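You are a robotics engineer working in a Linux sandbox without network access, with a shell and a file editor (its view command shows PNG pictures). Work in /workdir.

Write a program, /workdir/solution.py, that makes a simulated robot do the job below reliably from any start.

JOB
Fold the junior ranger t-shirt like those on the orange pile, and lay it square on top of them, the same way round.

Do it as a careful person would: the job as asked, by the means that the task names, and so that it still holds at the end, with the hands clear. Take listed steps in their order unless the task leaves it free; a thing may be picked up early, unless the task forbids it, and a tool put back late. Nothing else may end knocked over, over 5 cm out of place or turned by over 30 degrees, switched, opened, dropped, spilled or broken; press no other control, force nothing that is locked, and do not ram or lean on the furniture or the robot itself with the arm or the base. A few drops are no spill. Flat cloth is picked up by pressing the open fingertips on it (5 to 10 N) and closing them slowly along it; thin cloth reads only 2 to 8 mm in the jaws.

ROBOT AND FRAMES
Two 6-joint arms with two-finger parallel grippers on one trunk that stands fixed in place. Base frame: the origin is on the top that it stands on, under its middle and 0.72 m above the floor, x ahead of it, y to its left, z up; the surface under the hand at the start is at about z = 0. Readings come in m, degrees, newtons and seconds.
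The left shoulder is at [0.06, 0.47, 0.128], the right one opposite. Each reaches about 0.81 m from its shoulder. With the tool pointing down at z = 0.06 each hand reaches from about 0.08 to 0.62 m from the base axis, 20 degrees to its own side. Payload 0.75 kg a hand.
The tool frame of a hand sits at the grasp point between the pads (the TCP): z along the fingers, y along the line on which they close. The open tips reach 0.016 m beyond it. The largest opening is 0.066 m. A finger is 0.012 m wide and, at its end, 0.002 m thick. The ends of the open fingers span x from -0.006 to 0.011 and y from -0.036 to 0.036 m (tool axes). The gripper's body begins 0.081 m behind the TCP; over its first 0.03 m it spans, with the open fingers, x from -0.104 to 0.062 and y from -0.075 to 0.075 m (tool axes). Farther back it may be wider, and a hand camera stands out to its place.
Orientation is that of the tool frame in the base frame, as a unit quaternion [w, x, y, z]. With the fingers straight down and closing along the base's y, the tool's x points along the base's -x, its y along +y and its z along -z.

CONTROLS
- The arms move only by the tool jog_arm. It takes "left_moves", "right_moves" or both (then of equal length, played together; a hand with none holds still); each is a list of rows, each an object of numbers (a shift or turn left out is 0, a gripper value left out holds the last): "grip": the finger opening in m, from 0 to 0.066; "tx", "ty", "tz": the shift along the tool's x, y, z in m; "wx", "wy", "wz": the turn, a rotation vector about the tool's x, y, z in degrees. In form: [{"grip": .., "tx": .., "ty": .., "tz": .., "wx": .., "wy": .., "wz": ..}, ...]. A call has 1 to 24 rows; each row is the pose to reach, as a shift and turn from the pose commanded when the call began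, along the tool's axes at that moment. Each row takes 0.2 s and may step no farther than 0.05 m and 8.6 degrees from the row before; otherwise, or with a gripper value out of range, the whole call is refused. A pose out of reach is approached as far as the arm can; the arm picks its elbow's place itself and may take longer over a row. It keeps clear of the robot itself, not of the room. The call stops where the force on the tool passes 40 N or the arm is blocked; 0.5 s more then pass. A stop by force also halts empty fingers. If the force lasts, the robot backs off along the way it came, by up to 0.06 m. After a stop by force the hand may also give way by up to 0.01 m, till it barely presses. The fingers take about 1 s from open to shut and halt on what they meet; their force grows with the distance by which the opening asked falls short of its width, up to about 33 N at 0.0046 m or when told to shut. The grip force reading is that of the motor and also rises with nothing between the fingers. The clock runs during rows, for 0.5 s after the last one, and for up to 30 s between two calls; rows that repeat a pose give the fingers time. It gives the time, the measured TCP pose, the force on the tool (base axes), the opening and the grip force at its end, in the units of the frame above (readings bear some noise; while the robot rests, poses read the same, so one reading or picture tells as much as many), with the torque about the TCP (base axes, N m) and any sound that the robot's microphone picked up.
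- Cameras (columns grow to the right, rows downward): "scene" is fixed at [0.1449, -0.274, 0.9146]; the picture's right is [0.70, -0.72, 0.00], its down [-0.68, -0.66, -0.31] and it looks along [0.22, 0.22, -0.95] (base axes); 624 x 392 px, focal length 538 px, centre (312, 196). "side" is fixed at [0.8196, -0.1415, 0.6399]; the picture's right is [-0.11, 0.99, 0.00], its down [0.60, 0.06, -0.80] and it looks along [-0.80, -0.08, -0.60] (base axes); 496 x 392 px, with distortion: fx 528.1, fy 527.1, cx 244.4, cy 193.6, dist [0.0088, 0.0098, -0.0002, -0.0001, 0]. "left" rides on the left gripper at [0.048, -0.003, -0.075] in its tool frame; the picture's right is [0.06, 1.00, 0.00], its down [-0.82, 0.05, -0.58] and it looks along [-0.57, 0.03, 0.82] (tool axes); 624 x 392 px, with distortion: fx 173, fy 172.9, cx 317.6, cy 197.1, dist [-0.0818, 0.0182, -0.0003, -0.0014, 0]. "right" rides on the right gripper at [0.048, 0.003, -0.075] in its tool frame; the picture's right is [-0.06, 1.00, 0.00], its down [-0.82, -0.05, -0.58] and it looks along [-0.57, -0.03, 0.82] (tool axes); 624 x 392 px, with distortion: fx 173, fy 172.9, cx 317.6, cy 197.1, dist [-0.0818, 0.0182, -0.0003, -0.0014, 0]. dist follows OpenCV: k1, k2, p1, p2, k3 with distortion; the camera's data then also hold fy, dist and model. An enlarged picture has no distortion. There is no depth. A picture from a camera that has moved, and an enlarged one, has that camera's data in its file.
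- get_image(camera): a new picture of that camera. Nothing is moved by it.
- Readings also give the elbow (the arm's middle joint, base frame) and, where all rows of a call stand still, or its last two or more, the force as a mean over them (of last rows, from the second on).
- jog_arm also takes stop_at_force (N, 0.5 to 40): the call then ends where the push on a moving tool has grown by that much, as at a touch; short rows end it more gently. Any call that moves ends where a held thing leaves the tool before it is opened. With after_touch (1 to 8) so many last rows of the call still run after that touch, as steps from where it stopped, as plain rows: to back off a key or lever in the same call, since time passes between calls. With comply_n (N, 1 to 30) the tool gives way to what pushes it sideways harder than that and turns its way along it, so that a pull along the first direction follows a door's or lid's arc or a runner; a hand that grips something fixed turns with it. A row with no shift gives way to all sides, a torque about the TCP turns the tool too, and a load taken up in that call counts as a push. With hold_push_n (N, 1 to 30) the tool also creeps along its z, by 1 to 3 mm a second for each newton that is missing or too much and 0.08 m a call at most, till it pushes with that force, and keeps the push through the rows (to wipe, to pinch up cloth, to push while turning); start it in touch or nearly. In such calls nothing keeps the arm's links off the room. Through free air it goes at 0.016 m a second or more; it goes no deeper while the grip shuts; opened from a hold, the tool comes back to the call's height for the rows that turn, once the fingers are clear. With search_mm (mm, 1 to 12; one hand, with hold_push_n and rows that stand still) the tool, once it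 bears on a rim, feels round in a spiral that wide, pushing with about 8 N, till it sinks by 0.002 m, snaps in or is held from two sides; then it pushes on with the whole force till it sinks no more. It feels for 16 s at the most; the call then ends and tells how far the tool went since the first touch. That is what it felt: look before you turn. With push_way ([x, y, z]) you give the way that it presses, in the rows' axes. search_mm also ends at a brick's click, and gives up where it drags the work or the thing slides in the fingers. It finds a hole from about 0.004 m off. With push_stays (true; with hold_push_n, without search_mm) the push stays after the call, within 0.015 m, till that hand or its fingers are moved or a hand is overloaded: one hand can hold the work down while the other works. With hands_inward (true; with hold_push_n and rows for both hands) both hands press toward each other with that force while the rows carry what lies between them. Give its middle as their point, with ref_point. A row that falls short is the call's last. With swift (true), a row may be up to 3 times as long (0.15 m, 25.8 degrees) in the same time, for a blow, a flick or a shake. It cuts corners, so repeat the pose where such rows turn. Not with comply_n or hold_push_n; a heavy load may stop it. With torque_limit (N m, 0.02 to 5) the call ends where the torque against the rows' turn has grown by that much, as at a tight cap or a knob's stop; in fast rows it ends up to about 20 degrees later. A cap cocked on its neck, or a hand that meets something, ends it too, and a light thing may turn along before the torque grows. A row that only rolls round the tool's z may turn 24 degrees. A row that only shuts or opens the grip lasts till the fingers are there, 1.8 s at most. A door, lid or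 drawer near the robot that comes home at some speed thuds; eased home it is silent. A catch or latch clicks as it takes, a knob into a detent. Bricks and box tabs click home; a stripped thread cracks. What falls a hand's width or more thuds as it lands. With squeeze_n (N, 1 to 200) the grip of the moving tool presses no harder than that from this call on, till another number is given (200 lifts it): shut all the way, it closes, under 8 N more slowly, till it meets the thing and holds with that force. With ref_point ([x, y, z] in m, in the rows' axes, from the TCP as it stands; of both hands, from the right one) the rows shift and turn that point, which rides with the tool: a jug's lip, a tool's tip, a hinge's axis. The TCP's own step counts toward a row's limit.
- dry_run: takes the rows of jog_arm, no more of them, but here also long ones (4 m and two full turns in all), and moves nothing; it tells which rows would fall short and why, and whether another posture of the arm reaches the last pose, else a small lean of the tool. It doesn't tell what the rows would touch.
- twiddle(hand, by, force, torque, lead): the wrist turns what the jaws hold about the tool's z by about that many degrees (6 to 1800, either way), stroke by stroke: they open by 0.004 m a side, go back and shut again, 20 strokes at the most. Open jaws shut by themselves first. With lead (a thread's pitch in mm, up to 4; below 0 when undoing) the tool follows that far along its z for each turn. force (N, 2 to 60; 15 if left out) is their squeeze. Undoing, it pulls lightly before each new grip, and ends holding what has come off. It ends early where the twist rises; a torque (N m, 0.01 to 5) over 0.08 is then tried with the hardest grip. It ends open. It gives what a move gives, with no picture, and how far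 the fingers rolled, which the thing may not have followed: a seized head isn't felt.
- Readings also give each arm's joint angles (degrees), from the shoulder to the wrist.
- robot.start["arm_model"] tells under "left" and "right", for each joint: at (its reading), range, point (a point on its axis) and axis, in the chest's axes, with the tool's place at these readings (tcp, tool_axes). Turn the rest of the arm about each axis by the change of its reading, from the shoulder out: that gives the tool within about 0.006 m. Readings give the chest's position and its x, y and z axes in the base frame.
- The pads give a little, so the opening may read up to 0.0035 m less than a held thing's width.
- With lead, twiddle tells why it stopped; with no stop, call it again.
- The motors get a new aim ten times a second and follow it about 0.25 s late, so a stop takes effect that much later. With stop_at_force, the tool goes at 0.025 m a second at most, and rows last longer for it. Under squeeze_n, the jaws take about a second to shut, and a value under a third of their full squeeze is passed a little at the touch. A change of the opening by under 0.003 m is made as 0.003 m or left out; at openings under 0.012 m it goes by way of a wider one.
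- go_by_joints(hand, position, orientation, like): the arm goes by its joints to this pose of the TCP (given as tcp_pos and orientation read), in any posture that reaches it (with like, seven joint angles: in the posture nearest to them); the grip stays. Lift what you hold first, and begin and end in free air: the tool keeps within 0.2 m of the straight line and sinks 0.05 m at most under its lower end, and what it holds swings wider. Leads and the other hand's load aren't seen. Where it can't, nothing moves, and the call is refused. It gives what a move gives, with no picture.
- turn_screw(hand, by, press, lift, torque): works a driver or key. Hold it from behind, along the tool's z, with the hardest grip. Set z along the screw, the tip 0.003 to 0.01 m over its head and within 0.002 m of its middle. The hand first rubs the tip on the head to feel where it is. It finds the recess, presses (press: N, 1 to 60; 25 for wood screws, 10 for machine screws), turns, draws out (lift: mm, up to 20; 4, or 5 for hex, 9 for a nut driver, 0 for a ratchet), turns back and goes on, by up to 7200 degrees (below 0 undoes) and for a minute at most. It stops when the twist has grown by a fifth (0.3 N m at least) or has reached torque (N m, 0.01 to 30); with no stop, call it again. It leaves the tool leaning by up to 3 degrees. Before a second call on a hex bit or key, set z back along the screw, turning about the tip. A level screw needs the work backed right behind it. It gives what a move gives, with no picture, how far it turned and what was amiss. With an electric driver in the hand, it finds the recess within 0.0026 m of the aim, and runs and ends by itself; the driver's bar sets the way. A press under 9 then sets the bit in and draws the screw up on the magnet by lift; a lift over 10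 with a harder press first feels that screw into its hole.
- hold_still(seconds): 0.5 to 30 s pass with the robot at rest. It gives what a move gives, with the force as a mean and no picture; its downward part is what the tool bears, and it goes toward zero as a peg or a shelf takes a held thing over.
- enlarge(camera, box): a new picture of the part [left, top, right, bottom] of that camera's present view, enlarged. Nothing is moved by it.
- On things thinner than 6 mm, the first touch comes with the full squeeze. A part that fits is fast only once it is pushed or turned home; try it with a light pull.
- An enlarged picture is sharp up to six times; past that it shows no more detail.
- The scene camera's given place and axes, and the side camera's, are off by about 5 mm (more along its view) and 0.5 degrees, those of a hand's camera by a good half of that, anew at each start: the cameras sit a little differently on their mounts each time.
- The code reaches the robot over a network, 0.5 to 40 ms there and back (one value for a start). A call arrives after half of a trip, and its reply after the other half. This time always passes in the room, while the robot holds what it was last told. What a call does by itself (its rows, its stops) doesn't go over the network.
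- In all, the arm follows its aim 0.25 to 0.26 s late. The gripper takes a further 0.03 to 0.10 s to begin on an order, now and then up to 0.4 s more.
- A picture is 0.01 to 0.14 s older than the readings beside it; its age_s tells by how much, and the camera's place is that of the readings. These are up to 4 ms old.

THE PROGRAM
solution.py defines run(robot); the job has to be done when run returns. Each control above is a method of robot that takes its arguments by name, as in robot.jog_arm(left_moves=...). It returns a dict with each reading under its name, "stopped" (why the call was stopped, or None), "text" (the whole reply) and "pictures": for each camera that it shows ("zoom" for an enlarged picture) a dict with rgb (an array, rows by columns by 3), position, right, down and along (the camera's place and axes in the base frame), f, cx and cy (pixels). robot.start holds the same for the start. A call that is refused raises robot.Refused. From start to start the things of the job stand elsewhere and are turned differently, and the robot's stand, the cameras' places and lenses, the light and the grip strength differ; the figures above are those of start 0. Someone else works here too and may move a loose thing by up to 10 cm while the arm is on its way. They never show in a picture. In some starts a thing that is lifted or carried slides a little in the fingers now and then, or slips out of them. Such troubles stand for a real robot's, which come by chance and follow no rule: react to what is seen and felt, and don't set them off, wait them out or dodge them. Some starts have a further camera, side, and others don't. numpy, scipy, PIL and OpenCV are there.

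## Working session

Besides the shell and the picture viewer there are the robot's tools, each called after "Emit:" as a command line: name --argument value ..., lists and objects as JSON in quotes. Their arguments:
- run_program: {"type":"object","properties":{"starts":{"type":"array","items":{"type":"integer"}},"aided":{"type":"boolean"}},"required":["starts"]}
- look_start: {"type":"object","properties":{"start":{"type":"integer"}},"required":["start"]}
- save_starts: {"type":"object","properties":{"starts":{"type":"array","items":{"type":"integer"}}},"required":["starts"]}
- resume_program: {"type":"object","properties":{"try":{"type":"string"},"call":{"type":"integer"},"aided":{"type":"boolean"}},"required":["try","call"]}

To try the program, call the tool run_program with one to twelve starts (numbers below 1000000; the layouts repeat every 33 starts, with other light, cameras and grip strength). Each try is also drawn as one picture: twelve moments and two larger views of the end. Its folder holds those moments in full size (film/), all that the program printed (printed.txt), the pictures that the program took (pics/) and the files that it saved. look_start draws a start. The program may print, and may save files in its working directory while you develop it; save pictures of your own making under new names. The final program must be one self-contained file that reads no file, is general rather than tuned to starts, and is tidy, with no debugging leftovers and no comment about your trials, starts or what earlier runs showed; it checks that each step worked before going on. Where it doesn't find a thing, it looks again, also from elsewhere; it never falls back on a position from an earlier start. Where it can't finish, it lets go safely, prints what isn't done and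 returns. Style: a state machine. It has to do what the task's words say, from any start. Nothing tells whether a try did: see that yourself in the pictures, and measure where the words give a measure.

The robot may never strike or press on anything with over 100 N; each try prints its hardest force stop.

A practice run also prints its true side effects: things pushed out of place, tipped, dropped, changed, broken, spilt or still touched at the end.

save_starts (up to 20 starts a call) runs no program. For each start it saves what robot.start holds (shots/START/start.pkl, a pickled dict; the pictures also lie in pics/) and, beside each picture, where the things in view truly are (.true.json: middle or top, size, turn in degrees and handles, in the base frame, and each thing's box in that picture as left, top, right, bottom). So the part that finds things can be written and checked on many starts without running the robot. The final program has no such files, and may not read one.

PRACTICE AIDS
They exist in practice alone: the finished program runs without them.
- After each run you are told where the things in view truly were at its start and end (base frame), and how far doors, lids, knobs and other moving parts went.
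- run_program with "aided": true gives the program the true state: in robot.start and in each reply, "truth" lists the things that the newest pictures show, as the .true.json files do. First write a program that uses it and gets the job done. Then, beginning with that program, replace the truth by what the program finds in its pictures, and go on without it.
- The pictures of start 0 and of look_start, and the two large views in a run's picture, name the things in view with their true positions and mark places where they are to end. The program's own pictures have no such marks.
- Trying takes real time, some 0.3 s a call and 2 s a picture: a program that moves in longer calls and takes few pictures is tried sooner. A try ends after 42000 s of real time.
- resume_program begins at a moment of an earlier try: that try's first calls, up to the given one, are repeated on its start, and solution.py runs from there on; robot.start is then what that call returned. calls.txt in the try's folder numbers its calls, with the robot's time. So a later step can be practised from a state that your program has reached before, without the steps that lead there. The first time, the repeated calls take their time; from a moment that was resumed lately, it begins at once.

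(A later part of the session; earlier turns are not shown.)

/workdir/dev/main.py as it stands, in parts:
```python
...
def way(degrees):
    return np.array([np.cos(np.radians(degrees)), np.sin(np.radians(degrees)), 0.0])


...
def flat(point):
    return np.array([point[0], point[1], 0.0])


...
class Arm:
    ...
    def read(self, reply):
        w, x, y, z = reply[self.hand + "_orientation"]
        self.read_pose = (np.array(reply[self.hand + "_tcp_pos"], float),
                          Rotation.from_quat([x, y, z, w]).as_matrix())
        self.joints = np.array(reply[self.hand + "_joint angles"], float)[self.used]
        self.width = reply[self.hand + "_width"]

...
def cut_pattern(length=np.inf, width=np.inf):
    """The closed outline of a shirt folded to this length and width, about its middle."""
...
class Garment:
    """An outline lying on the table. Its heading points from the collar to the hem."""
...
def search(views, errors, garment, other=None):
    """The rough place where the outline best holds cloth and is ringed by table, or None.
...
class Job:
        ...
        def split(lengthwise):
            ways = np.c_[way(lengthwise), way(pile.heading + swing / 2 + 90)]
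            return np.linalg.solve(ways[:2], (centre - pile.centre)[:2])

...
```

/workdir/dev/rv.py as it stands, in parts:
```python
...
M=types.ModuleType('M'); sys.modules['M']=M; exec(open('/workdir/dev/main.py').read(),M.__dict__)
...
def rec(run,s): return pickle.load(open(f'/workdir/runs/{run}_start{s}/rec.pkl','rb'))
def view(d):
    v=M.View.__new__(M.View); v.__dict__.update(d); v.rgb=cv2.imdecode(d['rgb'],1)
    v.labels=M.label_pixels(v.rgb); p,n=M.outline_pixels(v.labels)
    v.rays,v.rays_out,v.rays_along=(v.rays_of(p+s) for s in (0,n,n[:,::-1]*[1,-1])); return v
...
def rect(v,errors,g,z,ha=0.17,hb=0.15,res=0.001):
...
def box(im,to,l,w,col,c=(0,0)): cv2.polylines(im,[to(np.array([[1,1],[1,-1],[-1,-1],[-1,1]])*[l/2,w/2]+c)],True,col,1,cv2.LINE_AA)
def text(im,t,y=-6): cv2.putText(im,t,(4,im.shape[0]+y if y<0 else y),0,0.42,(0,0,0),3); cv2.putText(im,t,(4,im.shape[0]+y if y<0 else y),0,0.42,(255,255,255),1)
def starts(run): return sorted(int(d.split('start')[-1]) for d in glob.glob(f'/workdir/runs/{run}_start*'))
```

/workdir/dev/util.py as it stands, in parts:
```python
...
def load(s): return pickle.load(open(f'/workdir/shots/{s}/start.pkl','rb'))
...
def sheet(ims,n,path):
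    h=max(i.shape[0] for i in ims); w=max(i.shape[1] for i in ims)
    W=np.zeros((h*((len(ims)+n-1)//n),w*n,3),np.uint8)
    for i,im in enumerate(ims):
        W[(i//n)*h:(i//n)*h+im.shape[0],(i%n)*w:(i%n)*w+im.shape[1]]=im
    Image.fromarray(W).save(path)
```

```bash
cd /workdir && cat > dev/t8.py <<'E'
import re,glob,sys,numpy as np
for run in sys.argv[1:]:
  for d in sorted(glob.glob(f'/workdir/runs/{run}_start*')):
    try: L=open(d+'/log.txt').read().split('\n')
    except: continue
    print('==',d[-12:])
    prev=None
    for i,l in enumerate(L):
        if 'LOC' in l:
            m=re.findall(r'\(\[([\d.-]+), ([\d.-]+)\], ([\d.-]+)\)',l)
            if len(m)==2: prev=np.array(m,float)
        if 'PUSH' in l:
            rows=[]; nxt=None
            for k in L[i+1:i+9]:
                if k.startswith('['):
                    m=re.search(r'\| l \[([^\]]*)\] e\[([^\]]*)\] F\[([^\]]*)\] w\S+ d(\S+)',k)
                    if m: rows.append((np.array(m[1].split(),float),np.array(m[2].split(),float),np.array(m[3].split(),float),m[4],'stopped' in k))
                if 'LOC' in k:
                    m=re.findall(r'\(\[([\d.-]+), ([\d.-]+)\], ([\d.-]+)\)',k)
                    if len(m)==2: nxt=np.array(m,float)
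                    break
            if len(rows)<3: continue
            s=f'{l.split("PUSH")[1]:28s} z0 {rows[1][0][2]*1000-15:4.0f} z1 {rows[2][0][2]*1000-15:4.0f} F0 {rows[1][2]} F1 {rows[2][2]} d{rows[1][3]} {"STOP" if any(r[4] for r in rows) else "    "}'
            if nxt is not None and prev is not None:
                mv=np.linalg.norm((nxt-prev)[:,:2],axis=1)*1000
                s+=f' moved {mv.round()} off {np.linalg.norm(nxt[0,:2]-nxt[1,:2])*1000:.0f}'
            print(s)
E
python3 dev/t8.py 010 012
```

```text
== s/010_start1
 [180.      0.022   0.   ]   z0   51 z1    3 F0 [1. 0. 4.] F1 [11. -2. -2.] d-6      moved [27. 28.] off 2
 [-90.      0.198 -12.886]   z0   82 z1   82 F0 [0. 1. 5.] F1 [ 0. -1.  3.] d-6      moved [0. 0.] off 2
 [-90.      0.188 -12.186]   z0  152 z1  152 F0 [ 2. -3.  5.] F1 [ 2. -2.  4.] d-6      moved [0. 0.] off 2
 [-90.      0.194 -13.381]   z0  175 z1   91 F0 [ 5. -6.  1.] F1 [ 5. -8.  5.] d-6      moved [0. 0.] off 2
== /010_start12
 [180.      0.032   0.   ]   z0   49 z1    1 F0 [ 1. -1.  4.] F1 [12. -1. -4.] d-5      moved [55. 58.] off 4
 [-90.      0.259   9.356]   z0   34 z1   12 F0 [0. 1. 4.] F1 [-6.  6.  2.] d-5      moved [268. 270.] off 6
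 [180.      0.044  -1.239]   z0   38 z1    0 F0 [0. 0. 4.] F1 [13. -9. -2.] d-5      moved [64. 65.] off 8
 [ 90.      0.072 -12.753]   z0   42 z1    8 F0 [-5. 13.  4.] F1 [  3. -11.   9.] d-6      moved [128. 132.] off 4
 [0.    0.105 0.   ]         z0   27 z1    9 F0 [ 0. -1.  5.] F1 [-2.  6.  2.] d-6      moved [108. 108.] off 4
 [180.      0.026   0.   ]   z0   34 z1   16 F0 [-14.  13.   0.] F1 [ 14. -12.  11.] d-6      moved [47. 43.] off 4
 [90.    0.21 26.55]         z0   39 z1    5 F0 [ 0. -1.  4.] F1 [ 6. -9.  3.] d-6      moved [216. 215.] off 5
 [-90.      0.024   5.31 ]   z0   28 z1    7 F0 [0. 1. 4.] F1 [ 8.  5. -4.] d-6      moved [53. 49.] off 1
== /010_start16
 [180.      0.042   0.   ]   z0   54 z1   -1 F0 [2. 0. 4.] F1 [12. -5. -3.] d1      moved [68. 70.] off 4
 [-90.      0.288  30.509]   z0   30 z1   14 F0 [1. 2. 4.] F1 [ 0. -2. -2.] d1 STOP
== /010_start21
 [180.     0.09   0.  ]      z0   44 z1    6 F0 [-17.   2.   0.] F1 [12. -2. -3.] d-4      moved [97. 99.] off 9
 [-90.      0.228   4.408]   z0   36 z1   12 F0 [0. 1. 4.] F1 [-4.  5.  2.] d-4      moved [225. 221.] off 5
 [180.      0.062  -1.525]   z0   36 z1    2 F0 [-17.  10.  -1.] F1 [ 13. -10.  -3.] d-4      moved [67. 69.] off 7
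 [ 90.      0.098 -12.165]   z0   35 z1    2 F0 [-6. 16. -2.] F1 [  4. -14.  -3.] d-4      moved [84. 88.] off 3
 [0.    0.138 0.   ]         z0   35 z1    8 F0 [-1. -1.  4.] F1 [-3.  6.  1.] d-4      moved [127. 126.] off 3
 [90.     0.174  9.596]      z0   33 z1    2 F0 [-10.  17.  -1.] F1 [ 8. -9. -2.] d-4      moved [161. 155.] off 8
== /010_start24
 [180.      0.072   0.   ]   z0   49 z1    3 F0 [-20.   8.  -1.] F1 [13. -6. -4.] d-2      moved [77. 80.] off 6
 [-90.      0.258  32.263]   z0   35 z1    8 F0 [1. 1. 5.] F1 [-5.  7.  2.] d-2      moved [261. 261.] off 6
 [ 90.      0.103 -10.837]   z0   34 z1   14 F0 [-7. 14.  0.] F1 [  4. -15.   7.] d-2      moved [75. 80.] off 1
 [0.    0.047 0.   ]         z0   36 z1    8 F0 [ 0. -2.  4.] F1 [-3.  8.  3.] d-2      moved [43. 40.] off 3
 [ 90.      0.174 -16.515]   z0   34 z1    5 F0 [-5. 12.  1.] F1 [ 5. -9. -4.] d-2      moved [151. 145.] off 8
 [90.     0.023  3.442]      z0   36 z1    1 F0 [ 0. -2.  5.] F1 [ 5. -7. -5.] d-2      moved [4. 4.] off 8
 [90.     0.019  2.813]      z0   34 z1    3 F0 [ 1. -2.  4.] F1 [  6. -10.  -4.] d-2      moved [1. 2.] off 7
== /010_start28
 [-90.      0.093  11.034]   z0   47 z1   10 F0 [0. 1. 4.] F1 [ 6. -1. -2.] d-1      moved [93. 94.] off 1
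 [0.    0.032 0.   ]         z0   36 z1    7 F0 [0. 0. 4.] F1 [-2. -7. -3.] d-1      moved [29. 27.] off 2
 [-90.     0.09  11.59]      z0   33 z1   10 F0 [ 1. -1.  4.] F1 [-4.  6.  2.] d-1      moved [90. 96.] off 8
 [180.     0.02   0.  ]      z0   37 z1    1 F0 [ 0. -1.  3.] F1 [12. -9. -2.] d-0      moved [37. 37.] off 8
 [ 90.      0.202 -23.114]   z0   35 z1    6 F0 [-6. 18. -2.] F1 [  3. -10.  -4.] d-0      moved [174. 183.] off 3
 [90.     0.028  5.379]      z0   37 z1    1 F0 [ 1. -1.  4.] F1 [  3. -11.  -5.] d-0      moved [14. 14.] off 3
== /010_start29
 [180.      0.086   0.   ]   z0   48 z1    3 F0 [-17.   3.   0.] F1 [12. -2. -3.] d-4      moved [88. 92.] off 5
 [-90.      0.237   7.879]   z0   35 z1   12 F0 [1. 1. 4.] F1 [-5.  5.  2.] d-4      moved [233. 234.] off 6
 [180.      0.064  -1.155]   z0   40 z1    1 F0 [-6.  4.  2.] F1 [14. -9.  0.] d-4      moved [60. 61.] off 7
 [ 90.      0.101 -11.596]   z0   36 z1   14 F0 [-7. 18. -2.] F1 [  2. -12.   6.] d-5      moved [74. 76.] off 4
 [0.    0.127 0.   ]         z0   38 z1    8 F0 [ 0. -2.  4.] F1 [-3.  7.  2.] d-5      moved [104. 102.] off 4
 [90.     0.193  8.106]      z0   33 z1    3 F0 [-9. 16. -1.] F1 [ 7. -8. -3.] d-5      moved [179. 176.] off 7
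== /010_start30
 [-90.      0.071  26.895]   z0   52 z1    7 F0 [1. 0. 4.] F1 [ 0.  1. -4.] d0      moved [74. 66.] off 1
 [0.    0.022 0.   ]         z0   36 z1    6 F0 [-2. -1.  5.] F1 [-2. -8. -4.] d0      moved [20. 16.] off 6
 [-90.      0.094   7.638]   z0   35 z1    8 F0 [1. 1. 4.] F1 [-6.  6.  2.] d0      moved [92. 94.] off 6
 [180.      0.044   0.   ]   z0   41 z1    0 F0 [ 1. -2.  5.] F1 [12. -8.  2.] d1      moved [36. 36.] off 7
 [ 90.      0.182 -36.649]   z0   31 z1    5 F0 [-6. 19. -1.] F1 [  1. -10.  -4.] d1      moved [163. 166.] off 3
== /010_start31
 [180.      0.104   0.   ]   z0   50 z1    3 F0 [3. 0. 4.] F1 [12. -5. -3.] d-2      moved [113. 114.] off 2
 [-90.      0.077 -16.097]   z0   36 z1    8 F0 [2. 0. 5.] F1 [-6.  5.  1.] d-2      moved [81. 84.] off 3
 [ 90.      0.108 -14.114]   z0   37 z1    2 F0 [-9. 20. -2.] F1 [  5. -15.  -3.] d-2      moved [85. 88.] off 0
 [0.    0.109 0.   ]         z0   35 z1    8 F0 [ 0. -1.  5.] F1 [-4.  6.  3.] d-2      moved [89. 85.] off 4
 [90.     0.053 28.75 ]      z0   34 z1    1 F0 [-6.  8.  0.] F1 [ 16. -16.   1.] d-2      moved [40. 40.] off 4
== s/010_start5
 [180.      0.114   0.   ]   z0   51 z1    2 F0 [ 2. -1.  4.] F1 [10. -3. -4.] d-2      moved [123. 123.] off 3
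 [-90.      0.1   -16.663]   z0   35 z1    9 F0 [0. 0. 5.] F1 [-5.  6.  1.] d-2      moved [101. 104.] off 3
 [90.     0.103 -9.826]      z0   37 z1    0 F0 [-5. 11.  0.] F1 [  5. -14.  -4.] d-2      moved [84. 90.] off 3
 [0.    0.103 0.   ]         z0   35 z1    7 F0 [ 0. -1.  4.] F1 [-4.  6.  2.] d-2      moved [90. 88.] off 5
 [90.     0.079 33.227]      z0   34 z1   -1 F0 [-11.  17.  -1.] F1 [ 14. -13.  -3.] d-2      moved [66. 64.] off 4
== s/010_start6
 [180.      0.056   0.   ]   z0   51 z1   -1 F0 [1. 0. 3.] F1 [13. -4. -3.] d1      moved [64. 66.] off 3
 [-90.      0.223  18.622]   z0   30 z1   11 F0 [1. 0. 5.] F1 [-4.  6.  1.] d1      moved [215. 224.] off 6
 [180.      0.026  -1.8  ]   z0   40 z1    0 F0 [ 2. -1.  4.] F1 [15. -9.  0.] d1      moved [26. 26.] off 6
 [ 90.      0.096 -13.733]   z0   36 z1    2 F0 [-7. 19. -1.] F1 [  5. -13.  -4.] d1      moved [81. 87.] off 0
 [0.   0.08 0.  ]            z0   36 z1    8 F0 [ 0. -1.  4.] F1 [-3.  6.  2.] d1      moved [62. 60.] off 2
 [90.     0.139 -8.032]      z0   35 z1    1 F0 [ 1. -2.  4.] F1 [  5. -10.  -3.] d1      moved [126. 130.] off 4
== s/010_start7
 [180.      0.062   0.   ]   z0   52 z1    1 F0 [3. 0. 3.] F1 [12. -4. -3.] d3      moved [67. 68.] off 2
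 [-90.      0.218  12.414]   z0   32 z1   10 F0 [0. 1. 4.] F1 [-5.  6.  4.] d3      moved [217. 220.] off 5
 [180.      0.04   -2.459]   z0   39 z1    1 F0 [ 3. -2.  4.] F1 [13. -9.  0.] d3      moved [42. 42.] off 6
 [ 90.      0.105 -13.223]   z0   36 z1    2 F0 [-6. 16. -1.] F1 [  5. -14.  -3.] d4      moved [85. 91.] off 1
 [0.    0.086 0.   ]         z0   37 z1    7 F0 [ 0. -1.  4.] F1 [-3.  6.  3.] d4      moved [74. 72.] off 3
 [90.     0.151  0.484]      z0   32 z1    4 F0 [-8. 17.  0.] F1 [  7. -10.  -3.] d4      moved [133. 134.] off 4
== s/012_start1
 [-90.      0.204  -9.879]   z0   28 z1   22 F0 [ 7.  3. -1.] F1 [ 5. -2. -4.] d-6 STOP moved [20. 15.] off 1
 [-90.      0.185  -8.791]   z0   18 z1   10 F0 [1. 2. 6.] F1 [-6.  5.  1.] d-6      moved [177. 181.] off 3
 [180.      0.086  -3.518]   z0    2 z1   14 F0 [19. -8.  1.] F1 [13. -9. -1.] d-6      moved [85. 86.] off 4
 [ 90.      0.084 -15.143]   z0   15 z1    7 F0 [-5. 15.  0.] F1 [  4. -14.  -4.] d-7      moved [82. 88.] off 4
 [0.    0.068 0.   ]         z0   22 z1   10 F0 [ 0. -2.  4.] F1 [-2.  6.  2.] d-7      moved [57. 51.] off 5
 [90.     0.125 21.266]      z0    2 z1   21 F0 [  7. -16.  -2.] F1 [  9. -11.   1.] d-7      moved [117. 108.] off 7
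== /012_start10
 [-90.      0.191  -9.14 ]   z0   27 z1   22 F0 [7. 2. 0.] F1 [2. 0. 0.] d-2 STOP moved [16.  4.] off 8
 [-90.      0.176  -9.476]   z0   18 z1   19 F0 [ 1.  6. 10.] F1 [ 0. -1.  0.] d-2 STOP moved [18. 21.] off 5
 [-90.      0.158  -6.373]   z0   17 z1   16 F0 [-1.  1.  4.] F1 [ 6. -3. -3.] d-2 STOP moved [24. 22.] off 7
 [-90.      0.135  -8.607]   z0   18 z1   18 F0 [0. 2. 7.] F1 [ 4. -2. -2.] d-2 STOP moved [10. 11.] off 6
 [180.      0.028   0.   ]   z0   10 z1   14 F0 [12. -4. -2.] F1 [12. -3.  0.] d-2      moved [30. 30.] off 8
 [-90.      0.119 -11.172]   z0   24 z1   21 F0 [0. 0. 4.] F1 [ 2. -1. -3.] d-2 STOP moved [13. 11.] off 10
 [180.     0.02   0.  ]      z0   13 z1   16 F0 [13. -3. -1.] F1 [11. -2.  4.] d-2      moved [17. 16.] off 12
 [-90.      0.097 -12.893]   z0   21 z1   20 F0 [0. 2. 8.] F1 [ 1. -2. -4.] d-2 STOP moved [16. 17.] off 11
== /012_start12
 [180.      0.032   0.   ]   z0   18 z1   21 F0 [14. -2. -4.] F1 [11. -2.  3.] d-4      moved [28.  5.] off 25
 [-90.      0.247   8.77 ]   z0   25 z1   22 F0 [2. 2. 2.] F1 [-4. -2.  1.] d-4 STOP moved [23. 15.] off 23
 [180.     0.03   0.  ]      z0    4 z1   17 F0 [14. -2. -3.] F1 [13. -1. -1.] d-4      moved [22. 24.] off 21
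 [-90.      0.225   4.701]   z0   29 z1   22 F0 [0. 1. 5.] F1 [0. 2. 7.] d-4 STOP moved [3. 2.] off 21
 [-90.      0.222   4.234]   z0   19 z1   18 F0 [0. 3. 9.] F1 [ 2. -1. -2.] d-4 STOP moved [7. 6.] off 20
 [180.     0.02   0.  ]      z0    7 z1   15 F0 [15. -2. -4.] F1 [13. -2. -2.] d-4      moved [18. 17.] off 21
 [-90.      0.214   2.255]   z0   25 z1   23 F0 [1. 1. 4.] F1 [1. 2. 8.] d-4 STOP moved [6. 4.] off 20
 [-90.      0.21    1.463]   z0   18 z1   17 F0 [-5.  8. 17.] F1 [ 7. -1. -3.] d-4 STOP moved [22. 24.] off 20
== /012_start14
 [-90.      0.143  21.977]   z0   29 z1   21 F0 [1. 1. 5.] F1 [-3.  0. -1.] d-5 STOP moved [11.  7.] off 5
 [-90.      0.134  20.382]   z0   19 z1   17 F0 [2. 1. 4.] F1 [-4.  0. -2.] d-5 STOP moved [25. 23.] off 7
 [-90.      0.109  18.327]   z0   18 z1   17 F0 [0. 2. 4.] F1 [ 0. -1.  0.] d-5 STOP moved [41. 49.] off 1
 [180.      0.026   0.   ]   z0    5 z1   17 F0 [14. -9. -3.] F1 [12. -8.  0.] d-5      moved [24. 23.] off 2
 [-90.      0.064   8.826]   z0   25 z1   20 F0 [-4.  5.  1.] F1 [ 2. -4. -2.] d-5 STOP moved [18. 17.] off 4
 [-90.      0.046   6.719]   z0   15 z1   15 F0 [-5.  5.  2.] F1 [-4.  9.  9.] d-5      moved [40. 45.] off 8
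 [ 90.      0.124 -24.699]   z0   15 z1   15 F0 [ 2. -4.  3.] F1 [  4. -13.   5.] d-6      moved [116. 127.] off 4
== /012_start16
 [180.      0.038   0.   ]   z0   19 z1   18 F0 [14. -6. -4.] F1 [12. -4.  1.] d1      moved [43.  4.] off 43
 [-90.      0.265  29.606]   z0   21 z1   22 F0 [ 8.  2. -3.] F1 [-3.  9. 10.] d1      moved [247. 144.] off 86
 [180.      0.058 -10.172]   z0   19 z1   19 F0 [15. -6.  4.] F1 [13. -4.  8.] d1      moved [48. 28.] off 97
 [ 90.      0.084 -16.993]   z0   19 z1    2 F0 [0. 0. 4.] F1 [  5. -14.  -3.] d1      moved [80. 63.] off 97
 [0.    0.054 0.   ]         z0   14 z1   10 F0 [-1. -2.  4.] F1 [-3.  7.  2.] d1      moved [52.  0.] off 66
 [ 90.      0.171 -19.258]   z0    5 z1   19 F0 [  7. -14.  -3.] F1 [ 4. -9.  0.] d1      moved [161.  19.] off 76
== /012_start17
 [-90.      0.21    2.701]   z0   29 z1   19 F0 [2. 2. 4.] F1 [ 2. -3.  0.] d1 STOP moved [23. 16.] off 1
 [180.      0.018   0.   ]   z0    9 z1   15 F0 [13. -3. -4.] F1 [13. -3. -2.] d1      moved [24. 24.] off 2
 [-90.      0.189   2.028]   z0   22 z1   18 F0 [ 8.  3. -1.] F1 [ 0. -1. -1.] d1 STOP moved [19. 19.] off 3
 [-90.      0.17    0.949]   z0   19 z1   16 F0 [1. 0. 5.] F1 [ 0. -1. -3.] d1 STOP moved [9. 9.] off 4
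 [-90.      0.16    1.034]   z0   18 z1   14 F0 [-1.  2.  4.] F1 [ 1. -2. -3.] d1 STOP moved [13. 13.] off 4
 [180.      0.024   0.   ]   z0    9 z1   16 F0 [13. -4. -3.] F1 [13. -4. -1.] d1      moved [20. 19.] off 3
 [-90.      0.147  -1.079]   z0   25 z1   18 F0 [2. 1. 5.] F1 [ 5. -2. -3.] d1 STOP moved [14. 13.] off 3
 [180.      0.018   0.   ]   z0    9 z1   15 F0 [12. -5. -3.] F1 [12. -4. -2.] d1      moved [20. 20.] off 2
== /012_start18
 [180.      0.082   0.   ]   z0   17 z1   21 F0 [16. -3. -2.] F1 [11. -2.  4.] d-2      moved [86. 15.] off 71
 [-90.      0.214   5.891]   z0   25 z1   21 F0 [2. 1. 3.] F1 [-4. 12. 12.] d-2      moved [210. 177.] off 70
 [180.      0.074  -9.683]   z0   22 z1   22 F0 [17. -5.  8.] F1 [13.  1. 14.] d-2      moved [59. 61.] off 68
 [180.      0.078   0.   ]   z0    1 z1   17 F0 [ 17. -10.  -2.] F1 [ 13. -10.  -2.] d-2      moved [90. 90.] off 67
 [ 90.      0.13  -16.784]   z0   17 z1    7 F0 [-5. 20. -1.] F1 [  1. -13.  -2.] d-2      moved [107.  60.] off 66
 [-90.      0.018  20.347]   z0   15 z1   10 F0 [0. 0. 2.] F1 [ 1.  1. -4.] d-2      moved [12.  0.] off 65
 [0.    0.191 0.   ]         z0   17 z1   13 F0 [-2. -1.  5.] F1 [-6.  6.  5.] d-2      moved [192. 123.] off 10
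 [90.     0.187 14.051]      z0    4 z1   22 F0 [ 10. -21.  -3.] F1 [  6. -11.   4.] d-2      moved [172. 136.] off 48
 [ 90.      0.104 -48.466]   z0   42 z1    5 F0 [-1.  0. 13.] F1 [ 9. -8. 12.] d-2      moved [101. 134.] off 51
 [180.      0.086   0.   ]   z0    1 z1    4 F0 [20.  0.  6.] F1 [12. -2. -4.] d-2      moved [ 42. 103.] off 10
 [0.    0.065 0.   ]         z0   19 z1    9 F0 [ 0. -2.  5.] F1 [-6.  5.  3.] d-2      moved [40. 45.] off 4
== s/012_start2
 [180.      0.058   0.   ]   z0   18 z1   20 F0 [17. -4. -2.] F1 [12. -4.  2.] d-0      moved [56.  5.] off 52
 [-90.      0.238  22.7  ]   z0   25 z1   18 F0 [6. 2. 0.] F1 [-4.  7.  4.] d-0      moved [235. 216.] off 46
 [180.      0.05   -4.409]   z0   21 z1   22 F0 [19. -7.  8.] F1 [18. -1. 16.] d-0      moved [31. 33.] off 44
 [ 90.      0.079 -14.734]   z0   16 z1   11 F0 [-9. 18. -2.] F1 [  6. -16.   5.] d0      moved [73. 63.] off 46
 [0.    0.049 0.   ]         z0   15 z1   11 F0 [-1. -1.  5.] F1 [-4.  6.  2.] d0      moved [44.  4.] off 8
 [90.     0.161 -2.324]      z0    3 z1   21 F0 [  8. -16.  -3.] F1 [  6. -10.   3.] d0      moved [152.  76.] off 69
== /012_start23
 [-90.      0.235  19.948]   z0   27 z1   22 F0 [3. 2. 2.] F1 [-6. -2.  0.] d-5 STOP moved [17. 10.] off 9
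 [-90.      0.218  18.305]   z0   19 z1    9 F0 [2. 2. 2.] F1 [-4.  6.  2.] d-5      moved [215. 227.] off 4
 [180.      0.036  -5.664]   z0    3 z1    7 F0 [16. -9.  0.] F1 [ 14. -11.  -4.] d-5      moved [38. 39.] off 4
 [ 90.      0.087 -16.714]   z0   15 z1   14 F0 [-3.  6.  1.] F1 [  4. -14.   3.] d-5      moved [85. 90.] off 3
 [0.    0.026 0.   ]         z0   22 z1   15 F0 [-1. -2.  6.] F1 [-4. -1.  7.] d-5      moved [12.  8.] off 6
 [90.     0.155 -5.743]      z0    2 z1   23 F0 [  6. -15.  -4.] F1 [  3. -11.   0.] d-5      moved [150.  57.] off 91
== /012_start26
 [180.     0.03   0.  ]      z0   22 z1   20 F0 [13. -3. -2.] F1 [10. -2.  3.] d-2      moved [32.  2.] off 31
 [-90.      0.145 -12.161]   z0   24 z1   19 F0 [0. 1. 5.] F1 [1. 0. 2.] d-2 STOP moved [18. 15.] off 31
 [180.     0.04   0.  ]      z0    7 z1   18 F0 [13. -3. -3.] F1 [12. -2.  1.] d-2      moved [29. 28.] off 33
 [180.     0.02   0.  ]      z0   16 z1   18 F0 [12. -3. -3.] F1 [12. -1.  2.] d-2      moved [8. 8.] off 32
 [180.      0.024   0.   ]   z0   17 z1   19 F0 [12. -4. -2.] F1 [13. -1.  3.] d-2      moved [11. 10.] off 33
 [180.      0.028   0.   ]   z0   16 z1   19 F0 [11. -4. -3.] F1 [13. -1.  6.] d-2      moved [12. 13.] off 32
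 [180.      0.026   0.   ]   z0   15 z1   19 F0 [11. -5. -3.] F1 [12.  0.  4.] d-2      moved [13. 12.] off 33
 [-90.      0.088 -20.343]   z0   25 z1   24 F0 [ 0.  2. 12.] F1 [ 0.  0. -2.] d-2 STOP moved [31. 23.] off 32
== /012_start32
 [180.      0.092   0.   ]   z0   22 z1   24 F0 [13. -4. -3.] F1 [11. -2.  7.] d-4      moved [88. 10.] off 80
 [-90.      0.093 -13.588]   z0   26 z1   22 F0 [0. 0. 7.] F1 [ 1. -1.  0.] d-4 STOP moved [26. 24.] off 80
 [-90.      0.069 -13.077]   z0   18 z1   17 F0 [1. 2. 6.] F1 [ 6. -4. -2.] d-4 STOP moved [ 8. 11.] off 80
 [-90.      0.061 -11.519]   z0   15 z1   15 F0 [-5.  5.  2.] F1 [-6.  6.  1.] d-4      moved [64. 81.] off 76
 [ 90.      0.083 -16.274]   z0   16 z1    5 F0 [-8. 18.  0.] F1 [  6. -15.  -4.] d-4      moved [75. 51.] off 80
 [0.    0.044 0.   ]         z0   18 z1   12 F0 [0. 2. 4.] F1 [-3.  6.  3.] d-4      moved [39.  1.] off 41
 [90.     0.05  32.082]      z0    2 z1   19 F0 [ 11. -18.  -3.] F1 [ 12. -14.  -1.] d-4      moved [36. 52.] off 40
== s/012_start9
 [180.      0.092   0.   ]   z0   20 z1   21 F0 [16. -3. -4.] F1 [12. -4.  0.] d-1      moved [96.  4.] off 92
 [-90.      0.132  -8.736]   z0   28 z1   21 F0 [0. 1. 6.] F1 [ 0. -1.  0.] d-1 STOP moved [27. 18.] off 93
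 [180.      0.044   0.   ]   z0   21 z1   21 F0 [13. -1. 11.] F1 [14.  0. 21.] d-1      moved [40. 40.] off 93
 [-90.      0.093 -11.595]   z0   13 z1   12 F0 [ 2. -1.  4.] F1 [-6.  6.  2.] d-1      moved [107. 107.] off 91
 [180.      0.112  -8.111]   z0   10 z1   11 F0 [21. -8.  4.] F1 [15. -8.  0.] d-1      moved [123. 123.] off 89
 [ 90.      0.115 -14.885]   z0   17 z1    8 F0 [-6. 20. -2.] F1 [  3. -14.  -2.] d-1      moved [120.  71.] off 92
 [-90.      0.018  18.482]   z0   20 z1   19 F0 [1. 1. 4.] F1 [ 6.  2. 12.] d-1      moved [25.  6.] off 85
 [0.   0.08 0.  ]            z0   16 z1   12 F0 [-1. -2.  4.] F1 [-1. -1.  2.] d-1      moved [78.  6.] off 13
```

```bash
cd /workdir/dev && cat res.py t6.py rv.py && python3 -c "
import pickle
r=pickle.load(open('../runs/012_start1/rec.pkl','rb'))
print(r['truth'][-1])
"
```

```text
from rv import *
run=sys.argv[1]; ims=[]
for s in list(map(int,sys.argv[2:])) or starts(run):
    try: R=rec(run,s)
    except Exception: continue
    before=[l for l in R['loc'] if l['state']=='take_side' and l['found'] and l['found']['thickness']>0.015]
    after=[d for d in R['views'] if d['state']=='inspect']
    if not before or not after: continue
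    g=G(before[-1]['found']); e=before[-1]['errors']
    (a,to),(b,_)=(rect(view(d),e,g,0.042+0.016) for d in after[:2])
    im=b.copy(); im[:,200:]=a[:,200:]; box(im,to,0.229,0.189,(0,255,255))
    text(im,f'{s}',14); text(im,' '.join(f'{k[:2]}{v*1000 if abs(v)<1 else v:.0f}' for k,v in (R['var'] or {}).items())); ims.append(im)
sheet(ims,4 if len(ims)>6 else 3,'/tmp/a.png')
from rv import *
run=sys.argv[1]; ims=[]
for s in starts(run):
    R=rec(run,s); a=[d for d in R['views'] if d['state']=='inspect']
    if not a: continue
    o=f'{s}'
    for d in (a[1],R['views'][-1]):
        T=d['truth'] or []; sh=[t for t in T if 'size' not in t]; P=sorted([t for t in T if 'size' in t],key=lambda t:-t['centre'][2])
        if sh and P:
            h=P[0]['yaw']-90; B=np.c_[M.way(h),M.way(h+90)]; f=lambda p:np.round((np.array(p)-P[0]['centre'])@B*1000).astype(int)
            o+=f' | c{f(sh[0]["centre"])} top{sh[0]["top_z"]} n{f(sh[0]["neck"])} '+' '.join(str(f(c)) for c in sh[0]['corners']) if d is a[1] else f' | c{f(sh[0]["centre"])} top{sh[0]["top_z"]} low{f(P[-1]["centre"])}'
    print(' '.join(o.split()))
    l=R['loc'][-1]; g=G(l['found']); im,to=rect(view(R['views'][-1]),l['errors'],g,0.058,0.15,0.14,0.0012); box(im,to,0.229,0.189,(0,255,255)); text(im,str(s),14); ims.append(im)
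print(sh[0].keys())
sheet(ims,5,'/tmp/a.png')
"""helpers for rec.pkl"""
import sys,glob,pickle,types; sys.path.insert(0,'/workdir/dev')
import numpy as np, cv2
from util import sheet
M=types.ModuleType('M'); sys.modules['M']=M; exec(open('/workdir/dev/main.py').read(),M.__dict__)
np.set_printoptions(suppress=True,precision=3,linewidth=170)
def rec(run,s): return pickle.load(open(f'/workdir/runs/{run}_start{s}/rec.pkl','rb'))
def view(d):
    v=M.View.__new__(M.View); v.__dict__.update(d); v.rgb=cv2.imdecode(d['rgb'],1)
    v.labels=M.label_pixels(v.rgb); p,n=M.outline_pixels(v.labels)
    v.rays,v.rays_out,v.rays_along=(v.rays_of(p+s) for s in (0,n,n[:,::-1]*[1,-1])); return v
def G(d): return d and M.Garment(**{k:v for k,v in d.items() if k in M.Garment.__dataclass_fields__})
def rect(v,errors,g,z,ha=0.17,hb=0.15,res=0.001):
    a,b=np.meshgrid(np.arange(ha,-ha,-res),np.arange(hb,-hb,-res),indexing='ij')
    P=g.at(a[...,None],b[...,None])+z*M.UP; pos,A=v.place(errors); L=(P-pos).reshape(-1,3)@A
    bad=L[:,2]<0.3*np.linalg.norm(L,axis=1); L[bad]=[0,0,1]
    px=cv2.projectPoints(L,np.zeros(3),np.zeros(3),v.lens,v.distortion)[0][:,0]; px[bad]=-10
    im=cv2.remap(v.rgb,px.reshape(*a.shape,2).astype(np.float32),None,cv2.INTER_CUBIC)
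    im=np.clip(im*(200/np.percentile(im,95)),0,255).astype(np.uint8)
    to=lambda Q:np.round(np.c_[(hb-Q[:,1])/res,(ha-Q[:,0])/res]).astype(np.int32)
    return im,to
def box(im,to,l,w,col,c=(0,0)): cv2.polylines(im,[to(np.array([[1,1],[1,-1],[-1,-1],[-1,1]])*[l/2,w/2]+c)],True,col,1,cv2.LINE_AA)
def text(im,t,y=-6): cv2.putText(im,t,(4,im.shape[0]+y if y<0 else y),0,0.42,(0,0,0),3); cv2.putText(im,t,(4,im.shape[0]+y if y<0 else y),0,0.42,(255,255,255),1)
def starts(run): return sorted(int(d.split('start')[-1]) for d in glob.glob(f'/workdir/runs/{run}_start*'))
('return_pile', None, [{'name': 'orange t-shirt', 'centre': [0.287, 0.326, 0.054], 'corners': [[0.35, 0.421, 0.056], [0.148, 0.375, 0.046], [0.219, 0.2, 0.053], [0.41, 0.279, 0.061]], 'top_z': 0.079, 'own_corners': [[0.22, 0.296, 0.043], [0.199, 0.317, 0.043], [0.276, 0.28, 0.042], [0.244, 0.363, 0.052]], 'lies_open': 0.29, 'neck': [0.177, 0.279, 0.042]}, {'name': 'folded orange t-shirt', 'centre': [0.283, 0.322, 0.031], 'size': [0.189, 0.229, 0.021], 'yaw': 109.0, 'tilt': 0, 'foot_top_z': [0.021, 0.042]}, {'name': 'folded orange t-shirt', 'centre': [0.28, 0.316, 0.01], 'size': [0.189, 0.229, 0.021], 'yaw': 109.0, 'tilt': 0, 'foot_top_z': [-0.002, 0.022]}])
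```

```bash
cd /workdir/dev && cat > res2.py <<'E'
from rv import *
run=sys.argv[1]; ims=[]
for s in list(map(int,sys.argv[2:])) or starts(run):
    try: R=rec(run,s)
    except Exception: continue
    after=[d for d in R['views'] if d['state']=='inspect']
    if not after: continue
    e=R['loc'][-1]['errors']
    for k in range(0,len(after)-1,2):
        T=after[k+1]['truth'] or after[k]['truth']; sh=[t for t in T if 'size' not in t]; P=sorted([t for t in T if 'size' in t],key=lambda t:-t['centre'][2])
        if not P: continue
        h=P[0]['yaw']-90; g=M.Garment(M.cut_pattern(.229,.189),.042,M.flat(P[0]['centre']),h)
        B=np.c_[M.way(h),M.way(h+90)]; f=lambda p:np.round((np.array(p)-P[0]['centre'])@B*1000).astype(int)
        (a,to),(b,_)=(rect(view(d),e,g,0.042+0.016) for d in after[k:k+2])
        im=b.copy(); im[:,200:]=a[:,200:]; box(im,to,0.229,0.189,(0,255,255))
        o=f'{s}.{k//2}'
        if sh:
            o+=f' top{sh[0]["top_z"]} z{sh[0]["centre"][2]} open{sh[0]["lies_open"]}'; print(o,f'c{f(sh[0]["centre"])} n{f(sh[0]["neck"])}',*(f(c) for c in sh[0]['corners']),'own',*(f(c) for c in sh[0]['own_corners']),R['var'])
        text(im,o,14); text(im,' '.join(f'{k[:2]}{v*1000 if abs(v)<1 else v:.0f}' for k,v in (R['var'] or {}).items())); ims.append(im)
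sheet(ims,4 if len(ims)>6 else 3,'/tmp/a.png')
E
python3 res2.py 012 | sed 's/  */ /g'
```

```text
1.0 top0.085 z0.056 open0.28 c[5 1] n[-113 -9] [95 68] [-111 91] [-99 -96] [105 -82] own [-68 -7] [-83 20] [-20 -38] [-24 50] {'low': 0.16, 'over': 0.03}
1.1 top0.078 z0.054 open0.29 c[5 1] n[-113 -9] [95 72] [-110 92] [-99 -96] [106 -82] own [-68 -7] [-83 20] [-20 -38] [-24 50] {'low': 0.16, 'over': 0.03}
2.0 top0.098 z0.055 open0.28 c[9 8] n[-108 0] [108 59] [-97 110] [-100 -84] [104 -83] own [-75 2] [-84 37] [-34 -29] [-11 57] {'low': 0.15, 'over': 0.04, 'pat': 0.004, 'tension': 0.008}
2.1 top0.083 z0.054 open0.29 c[9 8] n[-107 1] [88 80] [-97 111] [-100 -84] [101 -90] own [-75 2] [-84 37] [-34 -29] [-11 57] {'low': 0.15, 'over': 0.04, 'pat': 0.004, 'tension': 0.008}
14.0 top0.08 z0.052 open0.29 c[7 5] n[-107 -3] [103 90] [-94 107] [-98 -88] [ 99 -91] own [-86 -14] [-93 43] [-35 -22] [-14 53] {'low': 0.16, 'over': 0.05}
14.1 top0.072 z0.051 open0.3 c[7 5] n[-107 -2] [102 94] [-94 107] [-99 -88] [101 -91] own [-86 -14] [-93 43] [-35 -22] [-14 53] {'low': 0.16, 'over': 0.05}
16.0 top0.11 z0.058 open0.27 c[11 2] n[-102 -1] [101 87] [-100 79] [-96 -91] [100 -84] own [-87 -32] [-66 0] [ 18 -22] [-31 42] {'low': 0.15, 'over': 0.04}
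16.1 top0.1 z0.056 open0.27 c[10 2] n[-103 -5] [99 87] [-102 75] [-96 -94] [101 -85] own [-87 -32] [-66 -1] [ 18 -22] [-33 41] {'low': 0.15, 'over': 0.04}
18.0 top0.076 z0.051 open0.27 c[74 -1] n[-38 0] [178 62] [-38 89] [-21 -98] [174 -76] own [-21 -20] [-14 1] [ 64 -56] [39 37] {'low': 0.16, 'over': 0.04, 'tension': 0.008}
18.1 top0.076 z0.051 open0.28 c[74 0] n[-39 1] [177 63] [-38 90] [-21 -97] [175 -75] own [-21 -20] [-14 1] [ 64 -56] [39 37] {'low': 0.16, 'over': 0.04, 'tension': 0.008}
23.0 top0.092 z0.055 open0.28 c[4 7] n[-110 -1] [94 93] [-102 101] [-106 -84] [102 -76] own [-91 -14] [-78 24] [-33 -36] [-27 59] {'low': 0.145, 'over': 0.06, 'pat': 0.004}
23.1 top0.078 z0.053 open0.29 c[5 8] n[-110 1] [89 99] [-101 103] [-107 -82] [ 96 -87] own [-91 -13] [-78 24] [-33 -36] [-27 59] {'low': 0.145, 'over': 0.06, 'pat': 0.004}
32.0 top0.076 z0.053 open0.3 c[16 1] n[-101 -3] [121 93] [-88 97] [ -86 -102] [104 -89] own [-84 -26] [-63 19] [ -3 -41] [-35 40] {'low': 0.155, 'over': 0.03, 'dz': 0.012, 'ds': 0.01}
32.1 top0.073 z0.053 open0.3 c[16 1] n[-101 -3] [121 96] [-88 97] [ -86 -102] [103 -91] own [-84 -26] [-63 19] [ -3 -41] [-36 39] {'low': 0.155, 'over': 0.03, 'dz': 0.012, 'ds': 0.01}
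```

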